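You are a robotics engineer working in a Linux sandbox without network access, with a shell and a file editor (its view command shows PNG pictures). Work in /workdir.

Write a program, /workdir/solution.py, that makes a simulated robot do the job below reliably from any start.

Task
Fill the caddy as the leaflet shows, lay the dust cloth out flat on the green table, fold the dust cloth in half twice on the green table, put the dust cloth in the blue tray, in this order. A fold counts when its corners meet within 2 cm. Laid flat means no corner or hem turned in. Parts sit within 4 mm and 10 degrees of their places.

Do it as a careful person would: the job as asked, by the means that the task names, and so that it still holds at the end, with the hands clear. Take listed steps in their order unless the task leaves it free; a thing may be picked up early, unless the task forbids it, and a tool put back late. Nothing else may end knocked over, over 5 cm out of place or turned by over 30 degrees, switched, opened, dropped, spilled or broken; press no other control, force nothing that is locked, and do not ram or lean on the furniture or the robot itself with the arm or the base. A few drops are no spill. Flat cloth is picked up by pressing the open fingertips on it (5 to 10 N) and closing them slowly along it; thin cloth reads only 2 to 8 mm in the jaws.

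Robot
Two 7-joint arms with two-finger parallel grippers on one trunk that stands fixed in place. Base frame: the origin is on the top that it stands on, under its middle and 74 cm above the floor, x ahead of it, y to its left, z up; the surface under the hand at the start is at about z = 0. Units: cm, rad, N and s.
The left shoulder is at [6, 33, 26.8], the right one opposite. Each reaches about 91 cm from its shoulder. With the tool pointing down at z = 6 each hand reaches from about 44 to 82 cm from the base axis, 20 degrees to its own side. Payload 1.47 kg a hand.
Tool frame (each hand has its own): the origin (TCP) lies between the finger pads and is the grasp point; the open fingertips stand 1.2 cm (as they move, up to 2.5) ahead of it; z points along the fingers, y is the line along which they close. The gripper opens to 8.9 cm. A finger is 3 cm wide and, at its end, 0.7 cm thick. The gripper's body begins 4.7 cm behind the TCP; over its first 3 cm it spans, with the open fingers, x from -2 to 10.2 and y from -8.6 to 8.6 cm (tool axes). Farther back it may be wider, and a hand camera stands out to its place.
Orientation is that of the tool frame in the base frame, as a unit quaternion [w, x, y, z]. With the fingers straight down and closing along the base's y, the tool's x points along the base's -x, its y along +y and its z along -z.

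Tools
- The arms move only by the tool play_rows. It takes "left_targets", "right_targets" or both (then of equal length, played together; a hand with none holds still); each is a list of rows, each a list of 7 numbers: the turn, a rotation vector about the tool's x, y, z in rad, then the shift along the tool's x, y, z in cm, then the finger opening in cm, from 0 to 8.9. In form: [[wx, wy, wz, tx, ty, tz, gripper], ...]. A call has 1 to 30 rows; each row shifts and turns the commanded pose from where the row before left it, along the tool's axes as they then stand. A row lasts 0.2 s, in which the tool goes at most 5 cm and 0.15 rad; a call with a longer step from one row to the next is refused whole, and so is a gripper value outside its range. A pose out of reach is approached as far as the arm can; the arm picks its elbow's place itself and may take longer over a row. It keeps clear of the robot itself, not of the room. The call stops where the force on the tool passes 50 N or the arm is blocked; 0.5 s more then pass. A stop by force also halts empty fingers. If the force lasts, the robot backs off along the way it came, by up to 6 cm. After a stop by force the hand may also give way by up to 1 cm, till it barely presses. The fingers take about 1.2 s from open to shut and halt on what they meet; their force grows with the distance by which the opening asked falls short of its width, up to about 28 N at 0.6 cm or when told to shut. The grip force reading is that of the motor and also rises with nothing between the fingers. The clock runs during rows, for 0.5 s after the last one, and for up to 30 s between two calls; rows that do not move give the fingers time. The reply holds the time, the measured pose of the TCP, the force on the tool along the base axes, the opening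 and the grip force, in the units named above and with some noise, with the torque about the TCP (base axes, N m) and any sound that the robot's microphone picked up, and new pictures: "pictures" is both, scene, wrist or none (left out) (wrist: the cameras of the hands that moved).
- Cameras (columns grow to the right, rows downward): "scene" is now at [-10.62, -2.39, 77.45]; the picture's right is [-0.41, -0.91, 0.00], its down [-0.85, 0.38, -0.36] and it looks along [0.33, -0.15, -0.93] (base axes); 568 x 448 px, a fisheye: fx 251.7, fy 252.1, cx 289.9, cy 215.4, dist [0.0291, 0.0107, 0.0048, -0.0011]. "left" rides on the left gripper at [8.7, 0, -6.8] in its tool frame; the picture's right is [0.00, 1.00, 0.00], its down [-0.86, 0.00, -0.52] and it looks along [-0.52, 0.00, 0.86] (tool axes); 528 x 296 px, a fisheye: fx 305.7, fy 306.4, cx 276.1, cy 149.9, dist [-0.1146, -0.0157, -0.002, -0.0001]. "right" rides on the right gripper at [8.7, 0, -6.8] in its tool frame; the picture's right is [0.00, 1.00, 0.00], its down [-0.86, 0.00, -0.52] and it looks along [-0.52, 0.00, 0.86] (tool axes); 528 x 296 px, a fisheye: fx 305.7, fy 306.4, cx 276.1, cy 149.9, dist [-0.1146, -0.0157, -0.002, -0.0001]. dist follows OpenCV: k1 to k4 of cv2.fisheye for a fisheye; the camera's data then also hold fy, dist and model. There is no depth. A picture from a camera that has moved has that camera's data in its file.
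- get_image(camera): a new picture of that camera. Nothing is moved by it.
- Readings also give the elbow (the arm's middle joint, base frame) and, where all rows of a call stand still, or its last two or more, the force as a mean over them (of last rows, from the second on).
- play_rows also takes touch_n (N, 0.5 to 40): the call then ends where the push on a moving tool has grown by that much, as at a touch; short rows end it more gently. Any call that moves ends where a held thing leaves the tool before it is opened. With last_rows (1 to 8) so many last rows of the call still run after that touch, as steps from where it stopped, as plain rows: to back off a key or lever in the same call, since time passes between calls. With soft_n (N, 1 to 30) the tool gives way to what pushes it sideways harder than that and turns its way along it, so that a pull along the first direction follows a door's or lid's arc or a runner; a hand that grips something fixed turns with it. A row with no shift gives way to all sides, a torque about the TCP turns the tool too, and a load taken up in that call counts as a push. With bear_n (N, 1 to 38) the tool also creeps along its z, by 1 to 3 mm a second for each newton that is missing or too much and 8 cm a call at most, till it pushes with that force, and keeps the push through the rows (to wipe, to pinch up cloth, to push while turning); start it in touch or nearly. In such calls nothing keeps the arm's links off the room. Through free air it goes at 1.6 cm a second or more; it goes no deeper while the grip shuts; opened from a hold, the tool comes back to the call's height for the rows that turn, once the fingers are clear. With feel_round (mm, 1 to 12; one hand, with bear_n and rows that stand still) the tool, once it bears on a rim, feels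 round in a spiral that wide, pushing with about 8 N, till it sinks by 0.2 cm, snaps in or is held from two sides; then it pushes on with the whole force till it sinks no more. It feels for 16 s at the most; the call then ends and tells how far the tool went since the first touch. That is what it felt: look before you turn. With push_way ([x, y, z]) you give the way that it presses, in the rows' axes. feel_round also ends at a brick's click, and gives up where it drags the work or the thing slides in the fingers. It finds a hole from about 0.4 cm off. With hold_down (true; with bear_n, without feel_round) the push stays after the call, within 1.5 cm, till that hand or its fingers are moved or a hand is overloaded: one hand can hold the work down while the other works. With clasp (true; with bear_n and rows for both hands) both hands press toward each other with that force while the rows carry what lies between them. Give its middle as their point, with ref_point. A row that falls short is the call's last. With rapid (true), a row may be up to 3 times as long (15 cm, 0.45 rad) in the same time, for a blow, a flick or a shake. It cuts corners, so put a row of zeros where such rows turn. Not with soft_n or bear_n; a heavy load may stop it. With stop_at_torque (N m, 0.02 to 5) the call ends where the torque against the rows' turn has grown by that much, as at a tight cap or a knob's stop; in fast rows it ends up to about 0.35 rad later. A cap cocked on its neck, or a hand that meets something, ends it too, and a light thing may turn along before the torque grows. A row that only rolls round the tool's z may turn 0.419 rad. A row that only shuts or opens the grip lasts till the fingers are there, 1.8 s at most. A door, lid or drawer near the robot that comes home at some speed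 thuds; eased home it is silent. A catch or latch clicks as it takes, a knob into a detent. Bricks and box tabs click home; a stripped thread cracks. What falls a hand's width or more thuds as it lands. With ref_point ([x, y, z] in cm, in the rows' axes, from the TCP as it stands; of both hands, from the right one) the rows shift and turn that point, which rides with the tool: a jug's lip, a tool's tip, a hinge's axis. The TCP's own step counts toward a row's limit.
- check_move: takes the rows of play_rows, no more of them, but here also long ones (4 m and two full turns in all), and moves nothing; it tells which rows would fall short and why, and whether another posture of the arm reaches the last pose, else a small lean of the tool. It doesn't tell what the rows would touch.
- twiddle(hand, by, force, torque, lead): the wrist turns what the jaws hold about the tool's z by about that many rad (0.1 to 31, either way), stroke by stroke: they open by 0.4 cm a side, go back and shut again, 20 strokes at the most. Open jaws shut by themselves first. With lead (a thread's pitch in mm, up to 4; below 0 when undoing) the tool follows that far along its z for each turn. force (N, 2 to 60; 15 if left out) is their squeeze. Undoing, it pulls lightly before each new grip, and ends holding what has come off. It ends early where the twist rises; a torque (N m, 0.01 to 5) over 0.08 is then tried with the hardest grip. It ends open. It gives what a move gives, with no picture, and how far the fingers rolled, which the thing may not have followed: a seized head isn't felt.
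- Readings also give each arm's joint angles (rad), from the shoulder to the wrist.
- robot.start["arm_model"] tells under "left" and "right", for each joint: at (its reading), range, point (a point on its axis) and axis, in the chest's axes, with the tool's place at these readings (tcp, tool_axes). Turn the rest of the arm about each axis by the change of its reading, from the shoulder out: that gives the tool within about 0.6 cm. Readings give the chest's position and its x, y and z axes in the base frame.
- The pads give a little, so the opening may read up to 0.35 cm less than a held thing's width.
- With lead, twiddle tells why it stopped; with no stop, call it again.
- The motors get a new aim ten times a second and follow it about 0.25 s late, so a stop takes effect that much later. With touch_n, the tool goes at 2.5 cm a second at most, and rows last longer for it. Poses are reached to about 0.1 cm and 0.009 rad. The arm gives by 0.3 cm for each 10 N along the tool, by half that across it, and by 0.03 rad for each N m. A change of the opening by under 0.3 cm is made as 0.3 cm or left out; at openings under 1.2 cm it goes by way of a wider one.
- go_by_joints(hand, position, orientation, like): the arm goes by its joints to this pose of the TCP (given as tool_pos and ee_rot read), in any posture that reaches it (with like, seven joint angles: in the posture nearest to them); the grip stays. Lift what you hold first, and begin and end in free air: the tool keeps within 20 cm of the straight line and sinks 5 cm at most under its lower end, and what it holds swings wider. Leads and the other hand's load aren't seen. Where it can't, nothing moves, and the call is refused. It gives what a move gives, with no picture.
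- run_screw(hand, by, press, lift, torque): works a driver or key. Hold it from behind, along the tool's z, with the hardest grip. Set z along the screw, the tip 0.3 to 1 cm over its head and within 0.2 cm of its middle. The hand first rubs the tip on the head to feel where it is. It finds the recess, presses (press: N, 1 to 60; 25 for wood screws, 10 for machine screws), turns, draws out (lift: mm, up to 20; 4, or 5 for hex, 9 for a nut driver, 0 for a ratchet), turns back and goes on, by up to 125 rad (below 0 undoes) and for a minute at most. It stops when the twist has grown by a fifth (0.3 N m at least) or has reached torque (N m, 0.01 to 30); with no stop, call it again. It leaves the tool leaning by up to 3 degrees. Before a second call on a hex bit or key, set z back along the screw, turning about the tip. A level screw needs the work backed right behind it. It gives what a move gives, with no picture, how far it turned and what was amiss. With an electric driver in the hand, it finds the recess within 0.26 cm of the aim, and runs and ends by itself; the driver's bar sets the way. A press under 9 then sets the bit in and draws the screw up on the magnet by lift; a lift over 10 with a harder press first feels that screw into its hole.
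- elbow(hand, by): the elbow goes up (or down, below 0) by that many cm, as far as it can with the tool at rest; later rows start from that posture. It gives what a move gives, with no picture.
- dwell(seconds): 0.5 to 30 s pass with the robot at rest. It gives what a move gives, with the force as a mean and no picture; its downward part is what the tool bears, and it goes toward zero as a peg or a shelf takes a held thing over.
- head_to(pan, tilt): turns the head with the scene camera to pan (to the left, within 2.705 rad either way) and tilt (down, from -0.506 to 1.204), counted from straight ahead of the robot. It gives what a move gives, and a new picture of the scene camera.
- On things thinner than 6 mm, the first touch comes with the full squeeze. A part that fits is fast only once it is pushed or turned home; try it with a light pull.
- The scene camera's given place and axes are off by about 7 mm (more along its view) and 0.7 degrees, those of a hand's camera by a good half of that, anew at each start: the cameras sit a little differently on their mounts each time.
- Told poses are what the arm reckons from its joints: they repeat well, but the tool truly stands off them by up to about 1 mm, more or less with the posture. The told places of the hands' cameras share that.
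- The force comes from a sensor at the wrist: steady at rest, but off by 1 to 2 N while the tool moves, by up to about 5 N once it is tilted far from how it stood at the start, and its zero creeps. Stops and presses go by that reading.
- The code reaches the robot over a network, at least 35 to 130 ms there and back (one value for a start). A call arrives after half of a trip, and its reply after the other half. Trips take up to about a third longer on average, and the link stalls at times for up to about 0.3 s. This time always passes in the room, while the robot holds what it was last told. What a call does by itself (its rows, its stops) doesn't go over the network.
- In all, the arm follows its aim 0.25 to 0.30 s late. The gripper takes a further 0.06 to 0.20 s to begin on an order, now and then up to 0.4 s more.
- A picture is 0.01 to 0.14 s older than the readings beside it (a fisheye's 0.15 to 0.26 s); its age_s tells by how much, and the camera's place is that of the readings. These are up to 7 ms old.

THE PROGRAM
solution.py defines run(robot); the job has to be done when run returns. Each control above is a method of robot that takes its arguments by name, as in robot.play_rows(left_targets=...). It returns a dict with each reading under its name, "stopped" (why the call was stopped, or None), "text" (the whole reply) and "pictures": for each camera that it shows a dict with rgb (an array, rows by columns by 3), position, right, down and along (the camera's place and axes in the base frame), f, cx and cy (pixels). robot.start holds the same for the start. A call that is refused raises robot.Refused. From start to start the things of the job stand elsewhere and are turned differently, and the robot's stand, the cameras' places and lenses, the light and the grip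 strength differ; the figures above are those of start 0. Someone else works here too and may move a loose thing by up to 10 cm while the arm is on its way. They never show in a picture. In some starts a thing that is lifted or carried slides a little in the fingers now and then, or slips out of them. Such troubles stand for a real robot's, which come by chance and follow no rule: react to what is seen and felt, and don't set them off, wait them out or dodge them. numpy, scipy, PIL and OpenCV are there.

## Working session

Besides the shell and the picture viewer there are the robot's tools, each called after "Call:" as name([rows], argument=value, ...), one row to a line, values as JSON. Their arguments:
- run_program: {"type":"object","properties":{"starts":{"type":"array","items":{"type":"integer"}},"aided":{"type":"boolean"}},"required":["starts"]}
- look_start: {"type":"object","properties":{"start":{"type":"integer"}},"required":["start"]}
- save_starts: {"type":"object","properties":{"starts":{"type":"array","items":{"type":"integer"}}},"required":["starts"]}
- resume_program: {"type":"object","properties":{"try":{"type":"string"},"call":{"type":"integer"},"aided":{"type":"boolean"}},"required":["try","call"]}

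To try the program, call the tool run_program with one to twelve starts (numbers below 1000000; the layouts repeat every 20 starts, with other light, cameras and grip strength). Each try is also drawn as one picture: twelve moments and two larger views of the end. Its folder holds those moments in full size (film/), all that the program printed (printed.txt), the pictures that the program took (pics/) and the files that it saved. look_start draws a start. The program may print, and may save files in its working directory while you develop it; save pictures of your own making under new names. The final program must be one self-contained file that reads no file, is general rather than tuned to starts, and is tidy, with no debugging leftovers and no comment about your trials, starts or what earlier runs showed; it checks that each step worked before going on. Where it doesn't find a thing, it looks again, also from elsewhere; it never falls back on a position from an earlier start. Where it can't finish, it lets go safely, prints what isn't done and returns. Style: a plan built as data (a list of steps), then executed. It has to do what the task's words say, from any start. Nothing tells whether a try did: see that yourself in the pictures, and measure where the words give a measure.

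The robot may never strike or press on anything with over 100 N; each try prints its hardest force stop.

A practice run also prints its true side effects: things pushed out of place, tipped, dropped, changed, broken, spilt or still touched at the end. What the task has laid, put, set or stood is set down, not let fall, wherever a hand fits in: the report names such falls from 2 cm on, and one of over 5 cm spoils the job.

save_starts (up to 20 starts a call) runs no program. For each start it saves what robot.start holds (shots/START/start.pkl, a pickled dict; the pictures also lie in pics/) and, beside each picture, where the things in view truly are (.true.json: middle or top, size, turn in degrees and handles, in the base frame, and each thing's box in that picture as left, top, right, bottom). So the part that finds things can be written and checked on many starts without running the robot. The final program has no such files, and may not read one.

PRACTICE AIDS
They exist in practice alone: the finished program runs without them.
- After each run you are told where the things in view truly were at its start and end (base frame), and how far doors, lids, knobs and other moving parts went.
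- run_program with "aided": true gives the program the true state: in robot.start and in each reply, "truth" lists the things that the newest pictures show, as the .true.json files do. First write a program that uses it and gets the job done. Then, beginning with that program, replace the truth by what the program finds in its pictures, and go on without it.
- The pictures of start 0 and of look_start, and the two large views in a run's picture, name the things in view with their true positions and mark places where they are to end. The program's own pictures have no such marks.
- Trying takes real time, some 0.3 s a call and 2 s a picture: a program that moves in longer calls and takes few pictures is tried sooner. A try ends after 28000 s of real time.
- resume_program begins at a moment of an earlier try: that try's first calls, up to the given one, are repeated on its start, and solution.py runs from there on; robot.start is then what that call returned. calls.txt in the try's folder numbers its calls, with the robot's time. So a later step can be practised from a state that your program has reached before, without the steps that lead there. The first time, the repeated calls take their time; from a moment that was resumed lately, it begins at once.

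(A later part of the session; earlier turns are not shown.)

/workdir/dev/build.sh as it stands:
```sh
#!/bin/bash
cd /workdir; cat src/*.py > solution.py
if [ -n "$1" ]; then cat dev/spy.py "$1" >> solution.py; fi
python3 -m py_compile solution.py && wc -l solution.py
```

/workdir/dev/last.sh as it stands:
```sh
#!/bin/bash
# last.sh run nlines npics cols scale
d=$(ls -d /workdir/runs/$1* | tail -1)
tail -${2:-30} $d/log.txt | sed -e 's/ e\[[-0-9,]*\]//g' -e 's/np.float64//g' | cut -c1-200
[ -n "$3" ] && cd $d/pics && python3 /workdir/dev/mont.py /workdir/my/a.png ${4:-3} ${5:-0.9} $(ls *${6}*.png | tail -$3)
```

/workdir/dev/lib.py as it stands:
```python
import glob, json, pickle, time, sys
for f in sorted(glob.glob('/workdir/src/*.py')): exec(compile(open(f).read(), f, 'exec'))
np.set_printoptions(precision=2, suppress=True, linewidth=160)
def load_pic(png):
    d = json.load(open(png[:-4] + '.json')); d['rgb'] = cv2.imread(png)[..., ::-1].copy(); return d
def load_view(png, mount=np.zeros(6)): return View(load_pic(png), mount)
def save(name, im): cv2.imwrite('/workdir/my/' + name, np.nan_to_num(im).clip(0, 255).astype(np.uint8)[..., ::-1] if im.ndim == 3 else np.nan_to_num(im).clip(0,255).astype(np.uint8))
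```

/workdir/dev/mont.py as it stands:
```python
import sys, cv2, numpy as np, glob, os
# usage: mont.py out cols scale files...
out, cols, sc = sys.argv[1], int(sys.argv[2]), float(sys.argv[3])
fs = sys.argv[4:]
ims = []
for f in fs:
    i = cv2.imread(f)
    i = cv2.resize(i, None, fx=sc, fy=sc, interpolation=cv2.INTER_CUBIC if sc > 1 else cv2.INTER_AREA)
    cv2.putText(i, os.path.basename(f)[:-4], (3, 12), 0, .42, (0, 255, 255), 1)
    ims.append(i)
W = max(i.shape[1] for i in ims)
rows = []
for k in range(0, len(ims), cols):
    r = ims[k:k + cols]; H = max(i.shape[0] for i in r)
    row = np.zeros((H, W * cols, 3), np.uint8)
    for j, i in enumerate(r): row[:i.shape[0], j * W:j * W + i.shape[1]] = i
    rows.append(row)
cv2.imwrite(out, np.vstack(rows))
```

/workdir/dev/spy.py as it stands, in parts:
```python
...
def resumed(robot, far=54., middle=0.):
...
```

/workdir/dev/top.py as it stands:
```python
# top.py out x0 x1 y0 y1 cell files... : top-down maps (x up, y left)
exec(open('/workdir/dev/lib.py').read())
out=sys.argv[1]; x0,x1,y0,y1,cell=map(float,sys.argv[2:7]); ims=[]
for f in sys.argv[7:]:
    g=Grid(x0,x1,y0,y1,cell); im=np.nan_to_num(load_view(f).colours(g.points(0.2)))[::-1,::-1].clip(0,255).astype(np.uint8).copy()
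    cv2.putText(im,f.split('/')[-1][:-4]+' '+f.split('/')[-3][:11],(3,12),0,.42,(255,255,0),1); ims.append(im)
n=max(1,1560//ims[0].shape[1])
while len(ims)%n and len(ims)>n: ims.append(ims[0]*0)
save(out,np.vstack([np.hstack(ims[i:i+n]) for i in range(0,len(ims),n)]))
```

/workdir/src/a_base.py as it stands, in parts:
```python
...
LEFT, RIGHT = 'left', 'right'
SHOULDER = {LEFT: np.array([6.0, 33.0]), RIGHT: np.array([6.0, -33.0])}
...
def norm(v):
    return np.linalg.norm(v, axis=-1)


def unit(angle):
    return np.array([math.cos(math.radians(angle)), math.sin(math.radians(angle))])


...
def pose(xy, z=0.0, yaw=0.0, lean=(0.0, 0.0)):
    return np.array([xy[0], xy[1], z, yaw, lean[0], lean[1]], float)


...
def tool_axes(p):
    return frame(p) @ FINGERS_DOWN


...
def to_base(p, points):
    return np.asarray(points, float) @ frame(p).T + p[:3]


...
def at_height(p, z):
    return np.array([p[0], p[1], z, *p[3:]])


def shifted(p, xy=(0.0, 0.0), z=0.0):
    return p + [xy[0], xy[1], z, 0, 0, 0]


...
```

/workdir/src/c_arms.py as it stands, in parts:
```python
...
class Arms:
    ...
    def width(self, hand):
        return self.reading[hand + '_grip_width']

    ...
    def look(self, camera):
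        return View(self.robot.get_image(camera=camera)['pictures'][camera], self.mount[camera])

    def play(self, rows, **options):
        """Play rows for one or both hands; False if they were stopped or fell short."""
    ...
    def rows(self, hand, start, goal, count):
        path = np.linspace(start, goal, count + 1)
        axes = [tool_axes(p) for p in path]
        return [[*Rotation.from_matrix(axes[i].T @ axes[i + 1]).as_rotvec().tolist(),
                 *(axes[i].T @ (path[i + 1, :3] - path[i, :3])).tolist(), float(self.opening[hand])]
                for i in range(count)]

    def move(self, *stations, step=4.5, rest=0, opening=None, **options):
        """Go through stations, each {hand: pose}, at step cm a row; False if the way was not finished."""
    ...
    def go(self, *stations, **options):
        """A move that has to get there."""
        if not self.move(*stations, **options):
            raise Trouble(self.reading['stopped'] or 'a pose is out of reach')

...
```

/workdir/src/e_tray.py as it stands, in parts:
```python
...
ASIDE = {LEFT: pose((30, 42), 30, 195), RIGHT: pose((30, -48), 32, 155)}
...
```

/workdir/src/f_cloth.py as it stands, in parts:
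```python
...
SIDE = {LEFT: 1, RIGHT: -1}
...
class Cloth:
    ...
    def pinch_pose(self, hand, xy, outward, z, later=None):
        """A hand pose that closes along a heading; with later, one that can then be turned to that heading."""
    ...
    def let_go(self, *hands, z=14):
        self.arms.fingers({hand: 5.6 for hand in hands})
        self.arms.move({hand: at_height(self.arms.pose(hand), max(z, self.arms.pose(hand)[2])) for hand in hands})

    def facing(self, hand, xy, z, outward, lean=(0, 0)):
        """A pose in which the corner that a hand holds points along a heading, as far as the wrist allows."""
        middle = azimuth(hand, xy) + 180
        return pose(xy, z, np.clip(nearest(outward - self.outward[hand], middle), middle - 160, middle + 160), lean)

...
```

View /workdir/my/a.png

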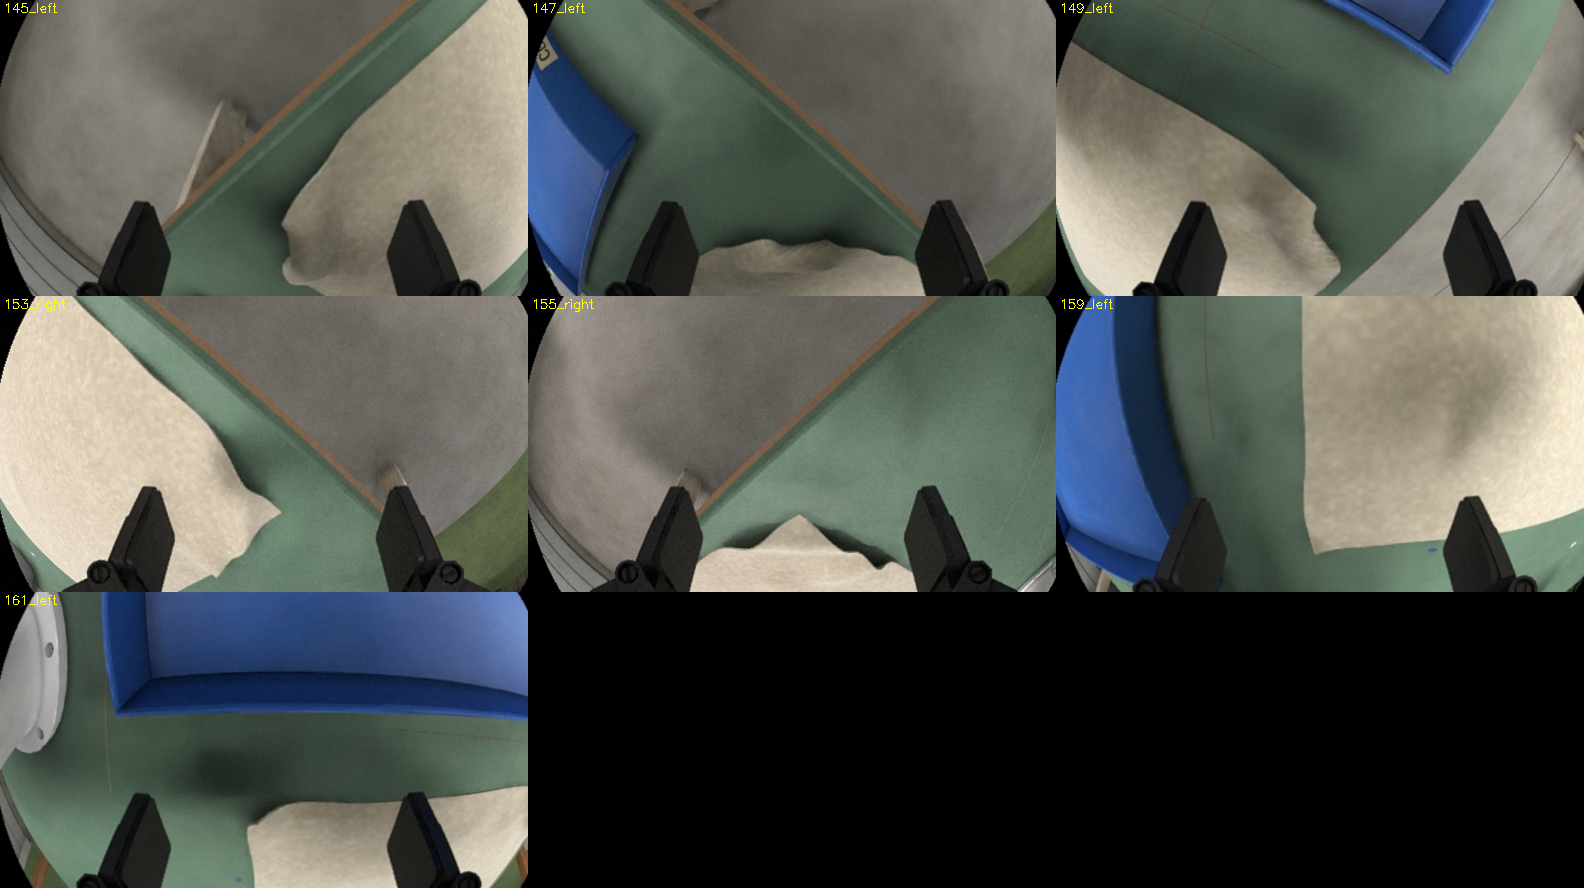

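```bash
cd /workdir && ls runs/018_start3/pics/*scene.png | wc -l; F=($(ls runs/018_start3/pics/*scene.png)); n=${#F[@]}; python3 dev/top.py a.png 15 58 -32 30 0.16 ${F[$((n-96))]} ${F[$((n-84))]} ${F[$((n-72))]} ${F[$((n-60))]} ${F[$((n-48))]} ${F[$((n-44))]} ${F[$((n-40))]} ${F[$((n-36))]} ${F[$((n-32))]} ${F[$((n-28))]} ${F[$((n-24))]} ${F[$((n-12))]}
```

```text
97
```

View /workdir/my/a.png

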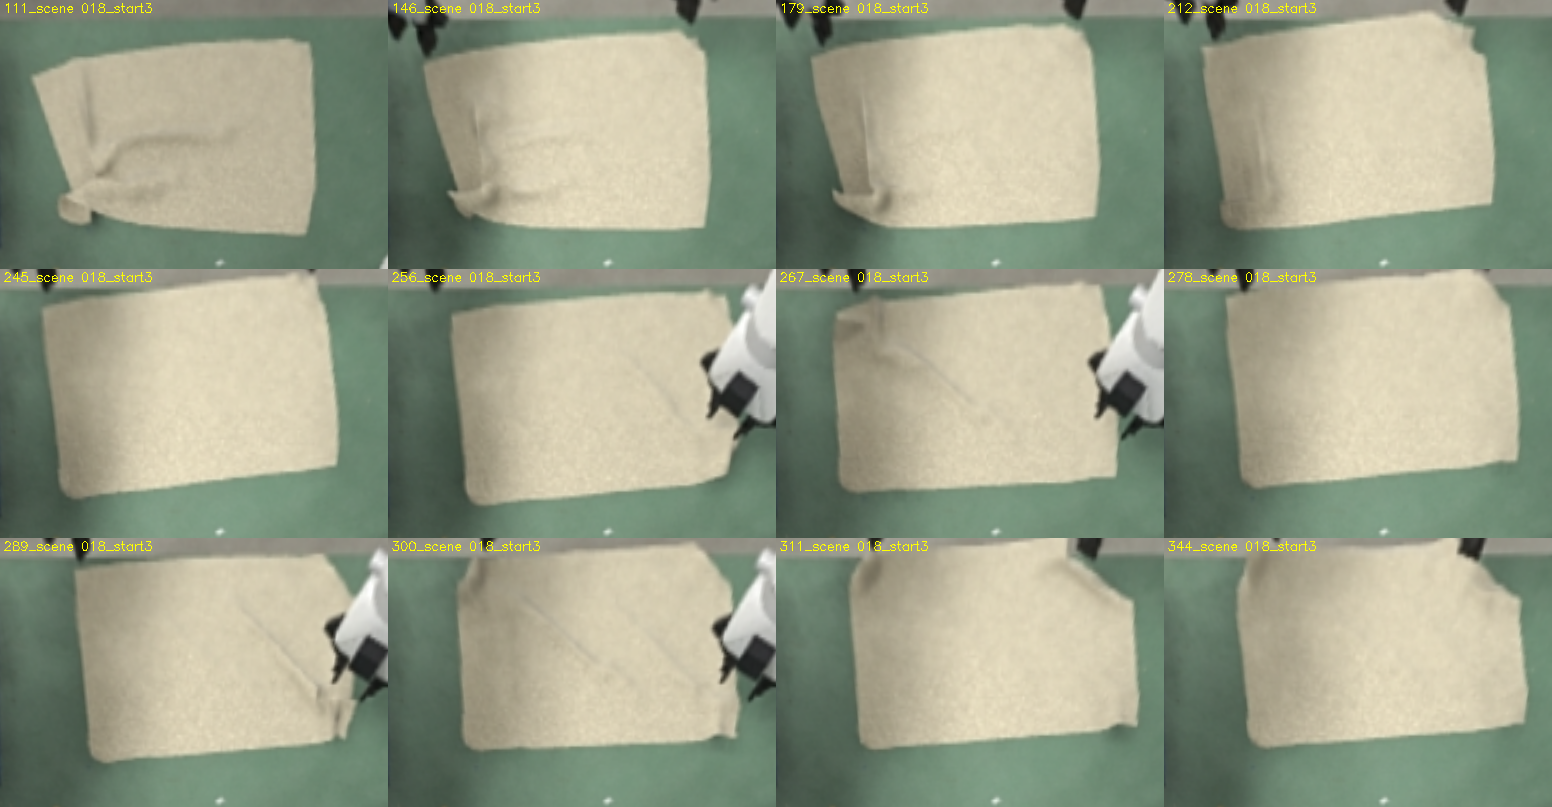

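```bash
cd /workdir
python3 - <<'E'
s=open('/workdir/dev/spy.py').read()
s+='''
def corners(robot, cam='scene'):
    robot.get_image(camera=cam)
    t = [t for t in robot.truth if t['name'] == 'dust cloth'][0]
    return np.array(t['own_corners']), t
def sides(C): return np.array([norm(C[i] - C[j]) for i, j in ((0,1),(2,3),(1,2),(0,3),(0,2),(1,3))]).round(1)
RES = open('res.txt', 'w', buffering=1)
def res(*a): print(*a, file=RES)
def report(robot, tag):
    C, t = corners(robot); res(tag, 'n', robot.n, sides(C), C.tolist(), t['lies_open'], t['top_z']); return C
'''
open('/workdir/dev/spy.py','w').write(s)
E
cat > dev/tail_e.py <<'E'
def run(robot):
    robot, arms, tray, c = resumed(robot)
    both = lambda x, z, s, o, lean=(0, 0): {h: c.facing(h, (x, c.middle + SIDE[h] * s / 2), z, SIDE[h] * o, lean) for h in SIDE}
    for h in SIDE: c.outward[h] = SIDE[h] * 45 - arms.pose(h)[3]
    span = 37
    arms.go(both(46, 7, span - 1, 45), both(57, 4, span - 1, 45), step=2)
    c.let_go(LEFT, RIGHT, z=12); arms.go({h: shifted(arms.pose(h), (0, SIDE[h] * 15), 5) for h in SIDE})
    C = report(robot, 'released')
    st = {h: c.pinch_pose(h, C[i, :2] - unit(SIDE[h] * 135) * 3.2, SIDE[h] * 135, 2.9) for h, i in ((LEFT, 3), (RIGHT, 0))}
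    arms.go({h: at_height(p, 10) for h, p in st.items()}, {h: at_height(p, 5) for h, p in st.items()}, opening={LEFT: 0, RIGHT: 0}); arms.go(st, step=1)
    arms.move(opening={LEFT: 0, RIGHT: 0}, rest=2, bear_n=4)
    arms.move({h: shifted(arms.pose(h), (-11, SIDE[h] * 0.3)) for h in SIDE}, step=0.8, bear_n=4)
    report(robot, 'dragged')
    arms.go({h: at_height(arms.pose(h), 14) for h in SIDE}, ASIDE)
    report(robot, 'free')
E
dev/build.sh dev/tail_e.py
```

```text
1132 solution.py
```

Call:
resume_program(try="runs/019_start3", call=103, aided=true)

```text
start 3: the program crashed; ended at 229 s after 11 calls; force stops 0; side effects: kit cloth is still touched; picture: runs/022_start3/film.png
truly, at the start (base frame, cm): touch-up caddy middle [24.1, -62.4, 2.7], turned 83.0 degrees; green paint sample middle [42.5, -78.0, 3.0], turned 52.0 degrees; blue paint sample middle [43.0, -42.0, 3.0], turned -106.0 degrees; yellow paint sample middle [36.9, -57.7, 3.0], turned -135.0 degrees; small tape roll middle [47.8, -59.2, 1.2], turned -169.0 degrees; round sash brush middle [46.0, -53.0, 6.9], turned 90.0 degrees; dust cloth middle [29.3, -24.2, 2.4], its own corners [[40.2, -14.4, 0.5], [27.5, -13.0, 0.1], [23.5, -18.0, 0.1], [27.0, -32.5, 0.5]], 22% lying open; green table top [24.0, -20.0, 0.0], turned 90.0 degrees; blue tray top [23.3, 9.7, 0.4], turned 94.0 degrees; leaflet middle [5.2, -69.0, 13.3], turned 90.0 degrees; blue tray middle [23.3, 9.7, 1.8], turned 94.0 degrees
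truly, at the end (base frame, cm): touch-up caddy middle [24.1, -62.4, 2.7], turned 83.0 degrees; blue paint sample middle [43.0, -42.0, 3.0], turned -106.0 degrees; small tape roll middle [47.8, -59.2, 1.2], turned -169.0 degrees; round sash brush middle [46.0, -53.0, 6.9], turned 90.0 degrees; dust cloth middle [35.2, 1.1, 0.1], its own corners [[18.9, -20.9, 0.1], [50.0, -21.4, 0.1], [51.1, 23.1, 0.1], [20.2, 23.6, 1.3]], 100% lying open; green table top [24.0, -20.0, 0.0], turned 90.0 degrees; blue tray top [32.7, 42.0, 0.4], turned 90.0 degrees; blue tray middle [32.7, 42.0, 1.8], turned 90.0 degrees
Traceback (most recent call last):
  File "solution.py", line 1131, in run
    arms.go({h: at_height(arms.pose(h), 14) for h in SIDE}, ASIDE)
    ~~~~~~~^^^^^^^^^^^^^^^^^^^^^^^^^^^^^^^^^^^^^^^^^^^^^^^^^^^^^^^
  File "solution.py", line 491, in go
    raise Trouble(self.reading['stopped'] or 'a pose is out of reach')
<run_path>.Trouble: stopped in row 1 (left hand): the arm was blocked (arm near the robot's body); the commanded pose is now the measured one
```

```bash
cd /workdir; cat runs/022_start3/res.txt; dev/last.sh 022 9; python3 dev/top.py a.png 12 58 -30 30 0.12 $(ls runs/022_start3/pics/*scene.png | tail -3)
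```

```text
released n 5 [25.8 24.8 43.1 44.3 49.9 51. ] [[29.8, -20.8, 0.1], [54.9, -21.0, -5.7], [54.1, 22.1, -7.5], [31.0, 23.5, 1.3]] 0.82 1.3
dragged n 10 [31.2 30.8 44.4 44.5 54.5 53.9] [[18.9, -20.9, 0.1], [50.1, -21.3, 0.1], [51.1, 23.1, 0.1], [20.3, 23.6, 1.3]] 1.0 1.3
3 let_go t218 l[57.0,17.9,12.1,135.2,0.2,-0.2] F[-0.3,-0.1,0.0] w5.6 r[57.0,-17.9,12.1,225.2,0.3,0.2] F[0.2,-0.1,-0.1] w5.6 
4  t219 l[57.1,32.9,17.1,135.0,0.2,-0.2] F[-0.2,-0.3,0.1] w5.6 r[57.0,-32.8,17.0,225.3,0.2,0.4] F[0.0,0.1,-0.1] w5.6 
5 report>corners PIC scene
6  t222 l[33.2,21.2,5.0,225.0,-0.2,0.2] F[-0.5,-0.3,0.1] w0.0 r[32.1,-18.6,5.0,135.0,0.0,-0.5] F[0.1,-0.1,0.1] w0.0 
7  t224 l[33.3,21.2,2.8,225.0,-0.2,0.2] F[-0.3,-0.4,0.2] w0.0 r[32.1,-18.6,2.9,135.0,0.1,-0.0] F[0.3,-0.3,0.0] w0.0 
8  t225 l[33.3,21.2,2.6,225.0,-0.2,0.2] F[-0.6,-0.2,1.4] w0.0 r[32.1,-18.6,2.6,135.0,0.1,-0.0] F[0.3,-0.1,0.1] w0.0 
9  t228 l[22.5,21.4,2.6,225.0,0.3,-0.0] F[1.3,-0.4,5.5] w0.0 r[21.2,-18.8,2.6,134.8,0.2,0.2] F[1.2,-0.3,4.3] w0.0 
10 report>corners PIC scene
11  t229 l[22.5,21.5,2.6,225.0,0.2,0.2] F[-0.6,-0.3,1.8] w0.0 r[21.2,-18.8,2.6,134.8,0.2,0.2] F[0.2,0.0,1.4] w0.0  the arm was blocked (arm near the robot's
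```

View /workdir/my/a.png

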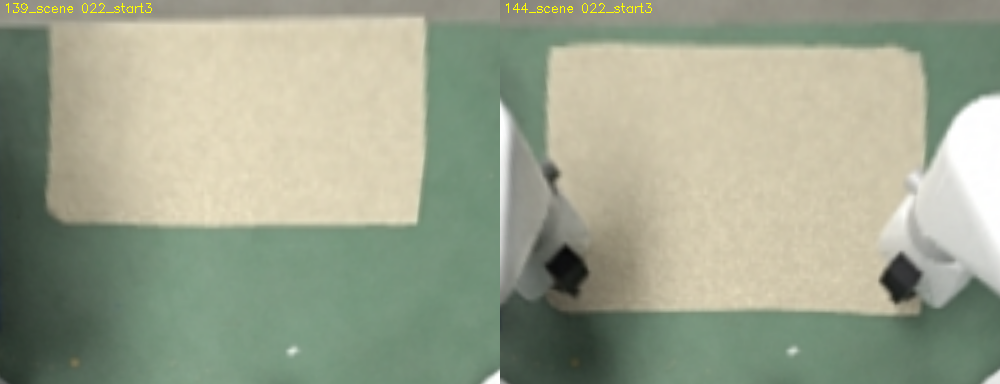

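```bash
cd /workdir
cat > dev/tail_f.py <<'E'
def run(robot):
    robot, arms, tray, c = resumed(robot)
    arms.go({LEFT: pose((32, 15), 14, 150)}, opening={LEFT: 5.6})
    here = arms.pose(LEFT); first = True
    for yaw, way, pitch in ((90,0,0),(90,90,15),(90,90,25),(135,0,0),(180,0,0),(180,180,15),(225,0,0),(225,145,12),(45,0,0),(145,145,20)):
        line = []
        for y in (22, 19, 16):
            best = None
            for x in range(27, 9, -2):
                p = pose((x, y), 2.7, yaw, unit(way) * pitch)
                r = robot.r.check_move(left_targets=arms.rows(LEFT, here, at_height(p, 10), 1) + arms.rows(LEFT, at_height(p, 10), p, 1))
                if first: res(r['text']); first = False
                if 'short' in r['text'].split('\n')[0] and 'no row' not in r['text'].lower(): res('     ', x, y, r['text'][:150].replace('\n', ' ')) if y == 22 else 0; break
                best = x
            line.append(best)
        res(yaw, way, pitch, line)
E
dev/build.sh dev/tail_f.py
```

```text
1133 solution.py
```

Call:
resume_program(try="runs/016_start3", call=71)

```text
start 3: the program ran to its end; ended at 186 s after 237 calls; force stops 0; side effects: none; picture: runs/023_start3/film.png
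truly, at the start (base frame, cm): touch-up caddy middle [24.1, -62.4, 2.7], turned 83.0 degrees; green paint sample middle [42.5, -78.0, 3.0], turned 52.0 degrees; blue paint sample middle [43.0, -42.0, 3.0], turned -106.0 degrees; yellow paint sample middle [36.9, -57.7, 3.0], turned -135.0 degrees; small tape roll middle [47.8, -59.2, 1.2], turned -169.0 degrees; round sash brush middle [46.0, -53.0, 6.9], turned 90.0 degrees; dust cloth middle [29.3, -24.2, 2.4], its own corners [[40.2, -14.4, 0.5], [27.5, -13.0, 0.1], [23.5, -18.0, 0.1], [27.0, -32.5, 0.5]], 22% lying open; green table top [24.0, -20.0, 0.0], turned 90.0 degrees; blue tray top [23.3, 9.7, 0.4], turned 94.0 degrees; leaflet middle [5.2, -69.0, 13.3], turned 90.0 degrees; blue tray middle [23.3, 9.7, 1.8], turned 94.0 degrees
truly, at the end (base frame, cm): touch-up caddy middle [24.1, -62.4, 2.7], turned 83.0 degrees; green paint sample middle [42.5, -78.0, 3.0], turned 52.0 degrees; blue paint sample middle [43.0, -42.0, 3.0], turned -106.0 degrees; yellow paint sample middle [36.9, -57.7, 3.0], turned -135.0 degrees; small tape roll middle [47.8, -59.2, 1.2], turned -169.0 degrees; round sash brush middle [46.0, -53.0, 6.9], turned 90.0 degrees; dust cloth middle [34.0, 1.0, 0.3], its own corners [[19.1, -19.5, 0.1], [49.7, -20.2, 0.1], [44.5, 24.3, 0.1], [22.3, 20.2, 0.1]], 85% lying open; green table top [24.0, -20.0, 0.0], turned 90.0 degrees; blue tray top [32.8, 37.3, 0.4], turned 90.0 degrees; blue tray middle [32.8, 37.3, 1.8], turned 90.0 degrees; leaflet middle [5.2, -69.0, 13.3], turned 90.0 degrees
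```

```bash
cd /workdir && cat runs/023_start3/res.txt
```

```text
every row is in reach
      19 22 left hand would fall short: row 2 (row 2: joint 2, 4 at its end (1 is at the shoulder); short by 1.3 cm and 0.0 rad; another posture of the arm reache
90 0 0 [21, 17, 11]
90 90 15 [11, 11, 11]
90 90 25 [11, 11, 11]
      19 22 left hand would fall short: row 2 (row 2: joint 2, 4 at its end (1 is at the shoulder); short by 1.3 cm and 0.0 rad; another posture of the arm reache
135 0 0 [21, 17, 13]
      19 22 left hand would fall short: row 2 (row 2: joint 2, 4 at its end (1 is at the shoulder); short by 1.3 cm and 0.0 rad; another posture of the arm reache
180 0 0 [21, 17, 13]
      13 22 left hand would fall short: row 2 (row 2: the arm would meet the robot's body; short by 1.5 cm and 0.0 rad; another posture of the arm reaches the las
180 180 15 [15, 11, 11]
      19 22 left hand would fall short: row 2 (row 2: joint 2, 4 at its end (1 is at the shoulder); short by 1.3 cm and 0.0 rad; another posture of the arm reache
225 0 0 [21, 19, 15]
      13 22 left hand would fall short: row 2 (row 2: the arm would meet the robot's body; short by 0.6 cm and 0.0 rad; no clear posture reaches the last pose fro
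225 145 12 [15, 11, 11]
      19 22 left hand would fall short: row 2 (row 2: joint 2, 4 at its end (1 is at the shoulder); short by 1.3 cm and 0.0 rad; another posture of the arm reache
45 0 0 [21, 17, 11]
145 145 20 [11, 11, 11]
```

```bash
cd /workdir && tail -7 runs/022_start3/log.txt | cut -c1-250; tail -8 runs/022_start3/calls.txt; python3 dev/mont.py my/a.png 1 1.5 runs/022_start3/pics/144_scene.png
```

```text
5 report>corners PIC scene
6  t222 l[33.2,21.2,5.0,225.0,-0.2,0.2] F[-0.5,-0.3,0.1] w0.0 e[5,32,56] r[32.1,-18.6,5.0,135.0,0.0,-0.5] F[0.1,-0.1,0.1] w0.0 e[6,-34,56] 
7  t224 l[33.3,21.2,2.8,225.0,-0.2,0.2] F[-0.3,-0.4,0.2] w0.0 e[8,31,56] r[32.1,-18.6,2.9,135.0,0.1,-0.0] F[0.3,-0.3,0.0] w0.0 e[8,-32,56] 
8  t225 l[33.3,21.2,2.6,225.0,-0.2,0.2] F[-0.6,-0.2,1.4] w0.0 e[8,31,56] r[32.1,-18.6,2.6,135.0,0.1,-0.0] F[0.3,-0.1,0.1] w0.0 e[9,-32,56] 
9  t228 l[22.5,21.4,2.6,225.0,0.3,-0.0] F[1.3,-0.4,5.5] w0.0 e[-4,35,55] r[21.2,-18.8,2.6,134.8,0.2,0.2] F[1.2,-0.3,4.3] w0.0 e[1,-38,56] 
10 report>corners PIC scene
11  t229 l[22.5,21.5,2.6,225.0,0.2,0.2] F[-0.6,-0.3,1.8] w0.0 e[-4,35,55] r[21.2,-18.8,2.6,134.8,0.2,0.2] F[0.2,0.0,1.4] w0.0 e[1,-39,55]  the arm was blocked (arm near the robot's
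107 219.1 s play_rows
108 219.2 s get_image
109 222.5 s play_rows
110 223.8 s play_rows
111 224.9 s play_rows
112 228.3 s play_rows
113 228.4 s get_image
114 229.1 s play_rows
```

View /workdir/my/a.png

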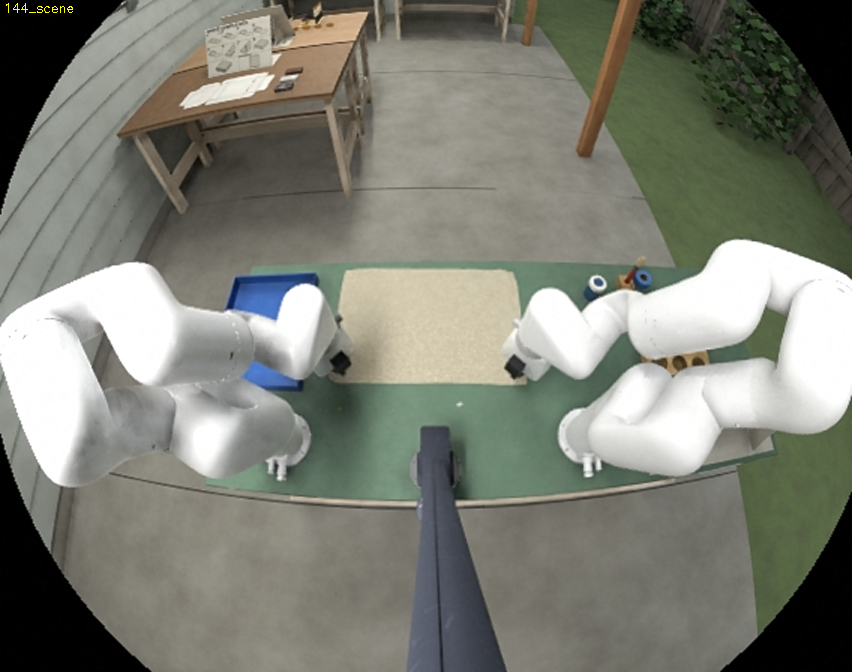

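```bash
cd /workdir
python3 - <<'E'
s=open('/workdir/dev/spy.py').read()
s+='''
def clear_pose(hand, xy, z, yaw, level=True):
    """lean so that the wrist is >= 23 from the shoulder; level: only about the closing axis"""
    out = np.asarray(xy[:2]) - SHOULDER[hand]; way = unit(yaw) * np.sign(unit(yaw) @ out) if level else out / norm(out)
    lean = next((a for a in range(0, 31) if norm(out + way * 27 * math.sin(math.radians(a))) >= 23), 30)
    return pose(np.asarray(xy[:2]) + way * 2.6 * math.sin(math.radians(lean)), z, yaw, -way * lean)
def pinch_rows(c, ways, opening, press=7, share=0.5):
    rows = {}
    for h, way in ways.items():
        p = c.arms.pose(h); v = tool_axes(p).T @ np.append(way, 0) * opening * share; n = 7
        rows[h] = [[0] * 6 + [opening]] * 3 + [[0, 0, 0, *(v / n).tolist(), opening * (1 - (i + 1) / n)] for i in range(n)]
        c.arms.opening[h] = 0
    c.arms.play(rows, bear_n=press)
    return [c.arms.width(h) for h in ways]
'''
open('/workdir/dev/spy.py','w').write(s)
E
cat > dev/tail_e.py <<'E'
def run(robot):
    robot, arms, tray, c = resumed(robot)
    arms.move({h: shifted(arms.pose(h), (-9.5, SIDE[h] * 0.3)) for h in SIDE}, step=0.8, bear_n=4)
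    arms.go({h: clear_pose(h, arms.pose(h), 6, arms.pose(h)[3], False) for h in SIDE}, {h: pose((28, SIDE[h] * 22), 14, 180 - SIDE[h] * 90) for h in SIDE}, opening={h: 5.6 for h in SIDE})
    C = report(robot, 'flat')
    st = {h: clear_pose(h, C[i, :2] + (3.6, -SIDE[h] * 1.9), 2.9, 180 - SIDE[h] * 90) for h, i in ((LEFT, 3), (RIGHT, 0))}
    arms.go({h: at_height(p, 6) for h, p in st.items()}); arms.go(st, step=1)
    res(pinch_rows(c, {h: unit(0) for h in SIDE}, 5.6))
    D = report(robot, 'pinched'); arms.look(LEFT)
    P = {h: arms.pose(h) for h in SIDE}
    end = {h: pose(D[i, :2] - (6.4, SIDE[h] * 1.9), 3.4, P[h][3]) for h, i in ((LEFT, 2), (RIGHT, 1))}
    mix = lambda f, dz: {h: shifted(P[h] * (1 - f) + end[h] * f, z=dz) for h in SIDE}
    arms.go(mix(0.1, 3), mix(0.35, 6), mix(0.65, 6), mix(0.9, 3), end, step=1.5)
    report(robot, 'over'); arms.look(LEFT)
    e = end[RIGHT]; tipp = to_base(e, (0, 0, -2.6))
    tilted = pose(tipp[:2] + (2.6 * math.sin(0.7), 0), 3.4, e[3], (-40, 0))
    arms.go({RIGHT: tilted}); arms.look(RIGHT)
    arms.move({LEFT: shifted(end[LEFT], (3, 0)), RIGHT: shifted(tilted, (2.3, 0), 2)}, step=0.5, opening={h: 6 for h in SIDE})
    report(robot, 'opened'); arms.look(LEFT); arms.look(RIGHT)
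    arms.move({h: shifted(arms.pose(h), (7, 0), 1.0 * (h == RIGHT)) for h in SIDE}, step=1)
    report(robot, 'swept'); arms.look(LEFT); arms.look(RIGHT)
    arms.go({h: at_height(arms.pose(h), 14) for h in SIDE}, ASIDE)
    report(robot, 'free')
E
dev/build.sh dev/tail_e.py
```

```text
1154 solution.py
```

Call:
resume_program(try="runs/022_start3", call=111, aided=true)

```text
start 3: the program ran to its end; ended at 255 s after 23 calls; force stops 0; side effects: none; picture: runs/024_start3/film.png
truly, at the start (base frame, cm): touch-up caddy middle [24.1, -62.4, 2.7], turned 83.0 degrees; green paint sample middle [42.5, -78.0, 3.0], turned 52.0 degrees; blue paint sample middle [43.0, -42.0, 3.0], turned -106.0 degrees; yellow paint sample middle [36.9, -57.7, 3.0], turned -135.0 degrees; small tape roll middle [47.8, -59.2, 1.2], turned -169.0 degrees; round sash brush middle [46.0, -53.0, 6.9], turned 90.0 degrees; dust cloth middle [29.3, -24.2, 2.4], its own corners [[40.2, -14.4, 0.5], [27.5, -13.0, 0.1], [23.5, -18.0, 0.1], [27.0, -32.5, 0.5]], 22% lying open; green table top [24.0, -20.0, 0.0], turned 90.0 degrees; blue tray top [23.3, 9.7, 0.4], turned 94.0 degrees; leaflet middle [5.2, -69.0, 13.3], turned 90.0 degrees; blue tray middle [23.3, 9.7, 1.8], turned 94.0 degrees
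truly, at the end (base frame, cm): touch-up caddy middle [24.1, -62.4, 2.7], turned 83.0 degrees; green paint sample middle [42.5, -78.0, 3.0], turned 52.0 degrees; blue paint sample middle [43.0, -42.0, 3.0], turned -106.0 degrees; yellow paint sample middle [36.9, -57.7, 3.0], turned -135.0 degrees; small tape roll middle [47.8, -59.2, 1.2], turned -169.0 degrees; round sash brush middle [46.0, -53.0, 6.9], turned 90.0 degrees; dust cloth middle [43.9, 1.0, 0.2], its own corners [[43.4, -21.4, 0.7], [51.2, -21.4, 0.1], [52.0, 23.5, 0.1], [44.7, 23.0, 1.8]], 51% lying open; green table top [24.0, -20.0, 0.0], turned 90.0 degrees; blue tray top [32.7, 42.0, 0.4], turned 90.0 degrees; blue tray middle [32.7, 42.0, 1.8], turned 90.0 degrees; leaflet middle [5.2, -69.0, 13.3], turned 90.0 degrees
```

```bash
cd /workdir; cat runs/024_start3/res.txt; dev/last.sh 024 26 | grep -v PIC; cd runs/024_start3/pics; python3 /workdir/dev/mont.py /workdir/my/a.png 3 0.9 $(ls *left.png *right.png | sort | tail -7) $(ls *scene.png | tail -1)
```

```text
flat n 3 [31.1 30.9 44.4 44.7 54.6 54. ] [[20.4, -21.0, 0.1], [51.5, -21.2, 0.1], [52.4, 23.2, 0.1], [21.5, 23.7, 1.3]] 1.0 1.3
[0.28, 0.32]
pinched n 7 [26.1 26.2 44.5 44.6 51.8 51.6] [[25.2, -20.9, 0.1], [51.3, -21.3, 0.1], [52.3, 23.2, 0.1], [26.1, 23.7, 1.1]] 0.89 2.1
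over n 10 [ 8.2  8.  44.8 44.7 45.7 45.3] [[43.0, -21.3, 0.4], [51.2, -21.3, 0.1], [51.9, 23.5, 0.1], [44.0, 23.4, 1.3]] 0.51 2.6
opened n 15 [ 7.8  7.5 44.9 44.4 45.7 44.9] [[43.4, -21.4, 0.7], [51.2, -21.4, 0.1], [52.0, 23.5, 0.1], [44.7, 23.0, 1.8]] 0.51 1.8
swept n 19 [ 7.8  7.5 44.9 44.4 45.7 44.9] [[43.4, -21.4, 0.7], [51.2, -21.4, 0.1], [52.0, 23.5, 0.1], [44.7, 23.0, 1.8]] 0.51 1.8
free n 23 [ 7.8  7.5 44.9 44.4 45.7 44.9] [[43.4, -21.4, 0.7], [51.2, -21.4, 0.1], [52.0, 23.5, 0.1], [44.7, 23.0, 1.8]] 0.51 1.8
1  t228 l[23.9,21.5,2.6,225.1,0.4,0.0] F[0.9,0.1,5.4] w0.0 r[22.8,-18.8,2.6,134.8,0.2,0.2] F[1.8,0.4,5.3] w0.0 
2  t232 l[28.0,22.1,13.8,89.6,0.0,0.2] F[-0.4,-0.4,-0.1] w5.6 r[27.9,-22.1,13.7,270.2,-0.2,0.1] F[0.3,-0.1,0.0] w5.56 
4  t234 l[25.0,21.6,6.0,89.9,-0.4,3.8] F[-0.4,-0.3,0.1] w5.6 r[24.0,-19.1,6.0,269.9,0.1,-0.9] F[0.5,-0.4,0.3] w5.56 
5  t235 l[25.1,21.6,2.9,90.4,-0.0,3.9] F[-0.5,-0.3,0.1] w5.6 r[24.0,-19.0,2.9,269.8,-0.0,-1.1] F[0.1,0.2,0.2] w5.56 
6 pinch_rows t238 l[27.9,21.6,2.7,90.2,0.2,3.7] F[-2.3,-0.6,6.0] w0.28 r[26.8,-19.0,2.6,269.7,-0.1,-0.7] F[-1.9,-1.3,7.0] w0.32 
9  t242 l[45.9,21.4,3.2,90.1,-0.2,0.5] F[-0.5,-0.5,0.5] w0.28 r[44.9,-19.4,3.2,269.7,-0.0,-0.2] F[0.2,-0.5,0.3] w0.24 
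12  t244 r[46.5,-19.4,3.3,270.2,-40.1,-0.3] F[0.2,0.0,-0.3] w0.24 
14  t246 l[48.9,21.3,3.4,90.2,-0.2,-0.0] F[-0.5,-0.2,-0.1] w6.0 r[48.9,-19.4,5.5,269.2,-39.9,0.2] F[0.0,-0.2,0.0] w5.96 
18  t249 l[55.9,21.3,3.4,90.2,-0.1,-0.2] F[-0.5,-0.1,0.1] w6.0 r[56.0,-19.4,6.5,269.3,-39.8,0.2] F[0.0,-0.4,-0.1] w5.96 
22  t254 l[29.8,41.9,29.9,195.2,0.0,-0.2] F[-0.5,-0.5,0.0] w6.0 r[30.0,-47.9,32.1,155.0,-0.1,-0.1] F[0.3,0.2,0.1] w5.96 
```

View /workdir/my/a.png

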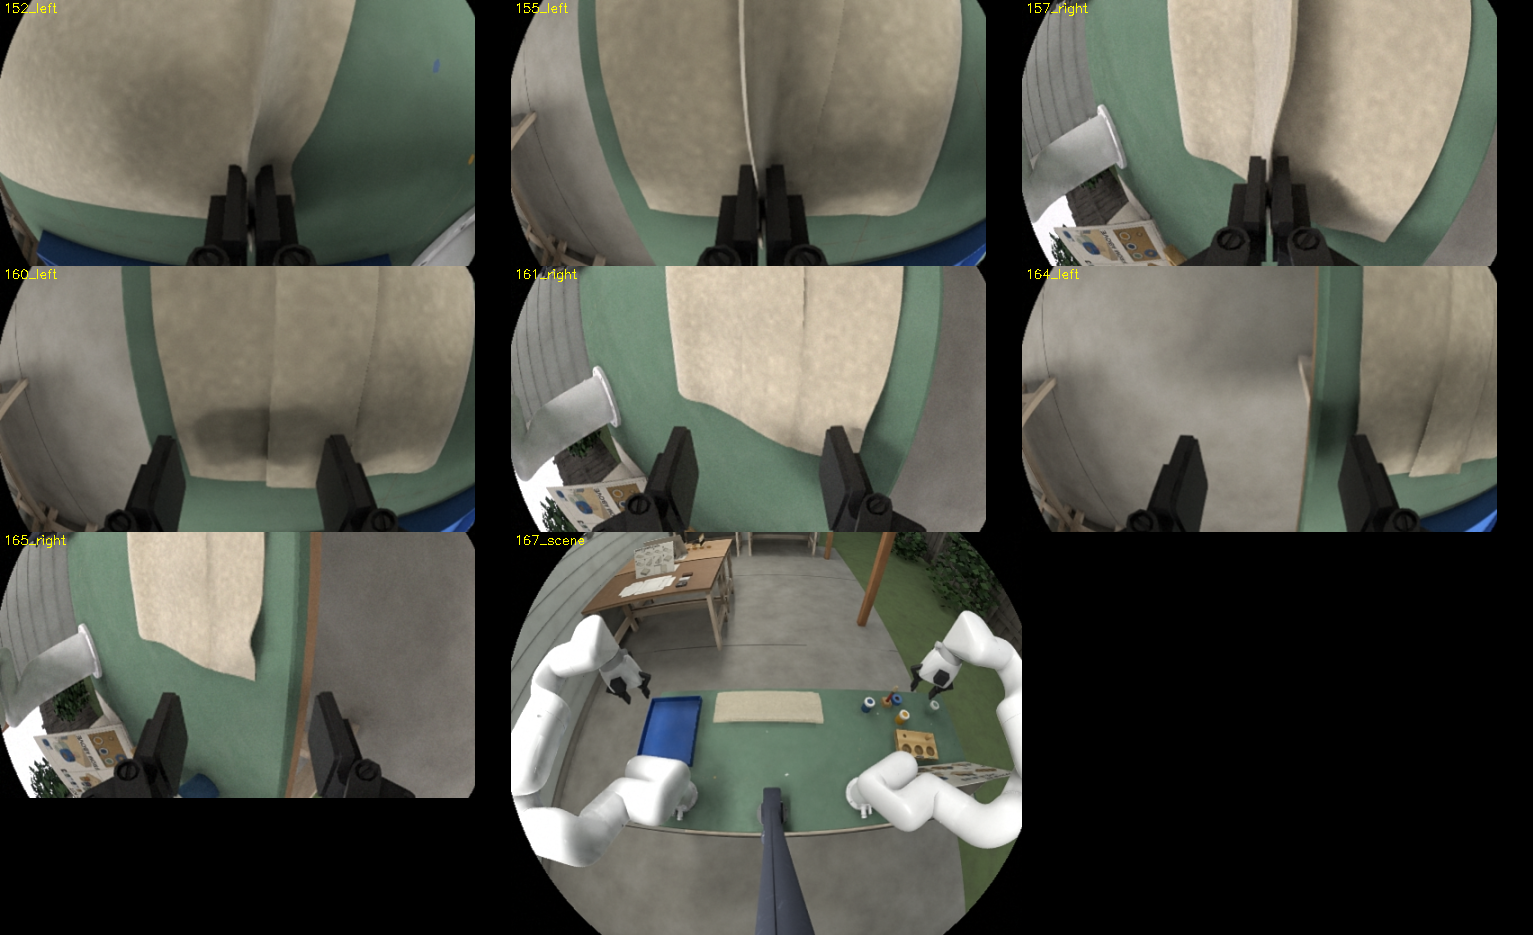

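```bash
cd /workdir
cat > dev/tail_e.py <<'E'
def tip_pose(xy, z, yaw, lean):
    p = pose(xy, z, yaw, lean); return shifted(p, (p[:3] - to_base(p, (0, 0, -2.6)))[:2], (p[:3] - to_base(p, (0, 0, -2.6)))[2])
def run(robot):
    robot, arms, tray, c = resumed(robot)
    C = report(robot, 'flat')
    st = {h: clear_pose(h, (C[i, :2] + C[j, :2]) / 2 + (0, -SIDE[h] * 1.9), 2.9, 180 - SIDE[h] * 90) for h, i, j in ((LEFT, 3, 2), (RIGHT, 0, 1))}
    arms.go({h: at_height(p, 8) for h, p in st.items()}); arms.go(st, step=1)
    res(pinch_rows(c, {h: unit(0) for h in SIDE}, 5.6, share=0))
    D = report(robot, 'pinched')
    at = lambda x, z, pitch=0: {h: tip_pose((x, st[h][1]), z, st[h][3], (-pitch, 0)) for h in SIDE}
    arms.go(at(36, 17), at(26, 16, 10), step=2.5, rest=3)
    report(robot, 'hang')
    arms.go(at(27, 13.5, 10), at(34, 9, 20), at(44, 2.5, 40), at(46, 1, 45), step=1.5)
    report(robot, 'laid'); arms.look(LEFT)
    arms.move(at(48, 3.0, 45), step=0.6, opening={h: 4 for h in SIDE}); arms.move(at(54, 9, 45))
    report(robot, 'opened'); arms.look(LEFT)
    arms.go({LEFT: ASIDE[LEFT], RIGHT: pose((40, -5), 14, 180)}, opening={RIGHT: 5.6})
    C = report(robot, 'free')
    hem = C.mean(0)[:2]
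    low = pose(hem + (7.7, 0), 3.2, 180)
    arms.go({RIGHT: at_height(low, 8)}); arms.go({RIGHT: low}, step=1)
    res(pinch_rows(c, {RIGHT: unit(0)}, 5.6, share=0))
    report(robot, 'pinched'); arms.look(RIGHT)
    at = lambda y, z, pitch=0: {RIGHT: tip_pose((low[0], y), z, 180, (0, pitch))}
    arms.go(at(low[1], 24), at(14, 23), step=2.5, rest=3)
    report(robot, 'hang')
    arms.go(at(13, 20, 10), at(5, 15, 20), at(-13, 3, 40), at(-16, 1.2, 45), step=1.5)
    report(robot, 'laid'); arms.look(RIGHT)
    arms.move(at(-18, 3.2, 45), step=0.6, opening={RIGHT: 4}); arms.move(at(-24, 10, 45))
    report(robot, 'opened'); arms.look(RIGHT)
    arms.go({RIGHT: pose((38, -6), 22, 180)}, rest=1); arms.look(RIGHT)
E
dev/build.sh dev/tail_e.py
```

```text
1162 solution.py
```

Call:
resume_program(try="runs/024_start3", call=114, aided=true)

```text
start 3: the program ran to its end; ended at 289 s after 32 calls; force stops 0; side effects: none; picture: runs/025_start3/film.png
truly, at the start (base frame, cm): touch-up caddy middle [24.1, -62.4, 2.7], turned 83.0 degrees; green paint sample middle [42.5, -78.0, 3.0], turned 52.0 degrees; blue paint sample middle [43.0, -42.0, 3.0], turned -106.0 degrees; yellow paint sample middle [36.9, -57.7, 3.0], turned -135.0 degrees; small tape roll middle [47.8, -59.2, 1.2], turned -169.0 degrees; round sash brush middle [46.0, -53.0, 6.9], turned 90.0 degrees; dust cloth middle [29.3, -24.2, 2.4], its own corners [[40.2, -14.4, 0.5], [27.5, -13.0, 0.1], [23.5, -18.0, 0.1], [27.0, -32.5, 0.5]], 22% lying open; green table top [24.0, -20.0, 0.0], turned 90.0 degrees; blue tray top [23.3, 9.7, 0.4], turned 94.0 degrees; leaflet middle [5.2, -69.0, 13.3], turned 90.0 degrees; blue tray middle [23.3, 9.7, 1.8], turned 94.0 degrees
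truly, at the end (base frame, cm): touch-up caddy middle [24.1, -62.4, 2.7], turned 83.0 degrees; green paint sample middle [42.5, -78.0, 3.0], turned 52.0 degrees; blue paint sample middle [43.0, -42.0, 3.0], turned -106.0 degrees; yellow paint sample middle [36.9, -57.7, 3.0], turned -135.0 degrees; small tape roll middle [47.8, -59.2, 1.2], turned -169.0 degrees; round sash brush middle [46.0, -53.0, 6.9], turned 90.0 degrees; dust cloth middle [39.4, -6.3, 0.5], its own corners [[31.2, 2.9, 0.1], [33.5, 5.1, 0.1], [32.9, 4.9, 0.1], [32.8, 4.5, 1.7]], 26% lying open; green table top [24.0, -20.0, 0.0], turned 90.0 degrees; blue tray top [32.7, 42.0, 0.4], turned 90.0 degrees; blue tray middle [32.7, 42.0, 1.8], turned 90.0 degrees
```

```bash
cd /workdir; cat runs/025_start3/res.txt; cd runs/025_start3/pics; python3 /workdir/dev/mont.py /workdir/my/a.png 4 0.7 $(ls *.png | tail -14)
```

```text
flat n 1 [31.1 30.9 44.4 44.7 54.6 54. ] [[20.4, -21.0, 0.1], [51.5, -21.2, 0.1], [52.4, 23.2, 0.1], [21.5, 23.7, 1.3]] 1.0 1.3
[0.24, 0.24]
pinched n 5 [26.5 26.1 44.7 44.9 52.2 51.7] [[22.8, -21.1, 0.1], [49.3, -21.4, 0.1], [50.3, 23.3, 0.1], [24.2, 23.8, 1.3]] 0.87 2.0
hang n 7 [ 0.9  1.5 44.3 44.9 44.8 44.4] [[24.0, -21.4, 2.4], [24.7, -20.9, 2.5], [24.9, 23.4, 2.2], [23.5, 23.5, 2.6]] 0.12 17.8
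laid n 9 [ 0.5  1.4 45.  44.9 44.9 45. ] [[32.5, -21.3, 0.5], [32.7, -21.4, 0.1], [32.6, 23.6, 0.1], [32.9, 23.6, 1.5]] 0.5 2.4
opened n 13 [ 0.5  1.4 45.  44.9 44.9 45. ] [[32.5, -21.3, 0.5], [32.7, -21.4, 0.1], [32.6, 23.6, 0.1], [32.8, 23.6, 1.5]] 0.52 1.5
free n 16 [ 0.5  1.4 45.  44.9 44.9 45. ] [[32.5, -21.3, 0.5], [32.7, -21.4, 0.1], [32.6, 23.6, 0.1], [32.8, 23.6, 1.5]] 0.52 1.5
[0.48]
pinched n 20 [ 0.4  1.4 41.2 41.2 41.2 41.2] [[33.0, -19.4, 0.5], [33.1, -19.4, 0.1], [33.0, 21.8, 0.1], [33.2, 21.8, 1.5]] 0.48 2.6
hang n 23 [2.5 1.5 1.9 4.1 2.9 3.3] [[32.1, 13.9, 2.5], [34.2, 14.9, 1.6], [33.2, 16.5, 2.0], [33.1, 17.9, 2.4]] 0.07 24.8
laid n 25 [3.1 1.7 0.6 2.8 2.6 1.8] [[31.2, 2.9, 0.1], [33.5, 5.0, 0.1], [32.9, 4.9, 0.1], [32.8, 4.5, 1.7]] 0.26 3.1
opened n 29 [3.2 1.7 0.6 2.8 2.6 1.8] [[31.2, 2.9, 0.1], [33.5, 5.1, 0.1], [32.9, 4.9, 0.1], [32.8, 4.5, 1.7]] 0.26 3.1
```

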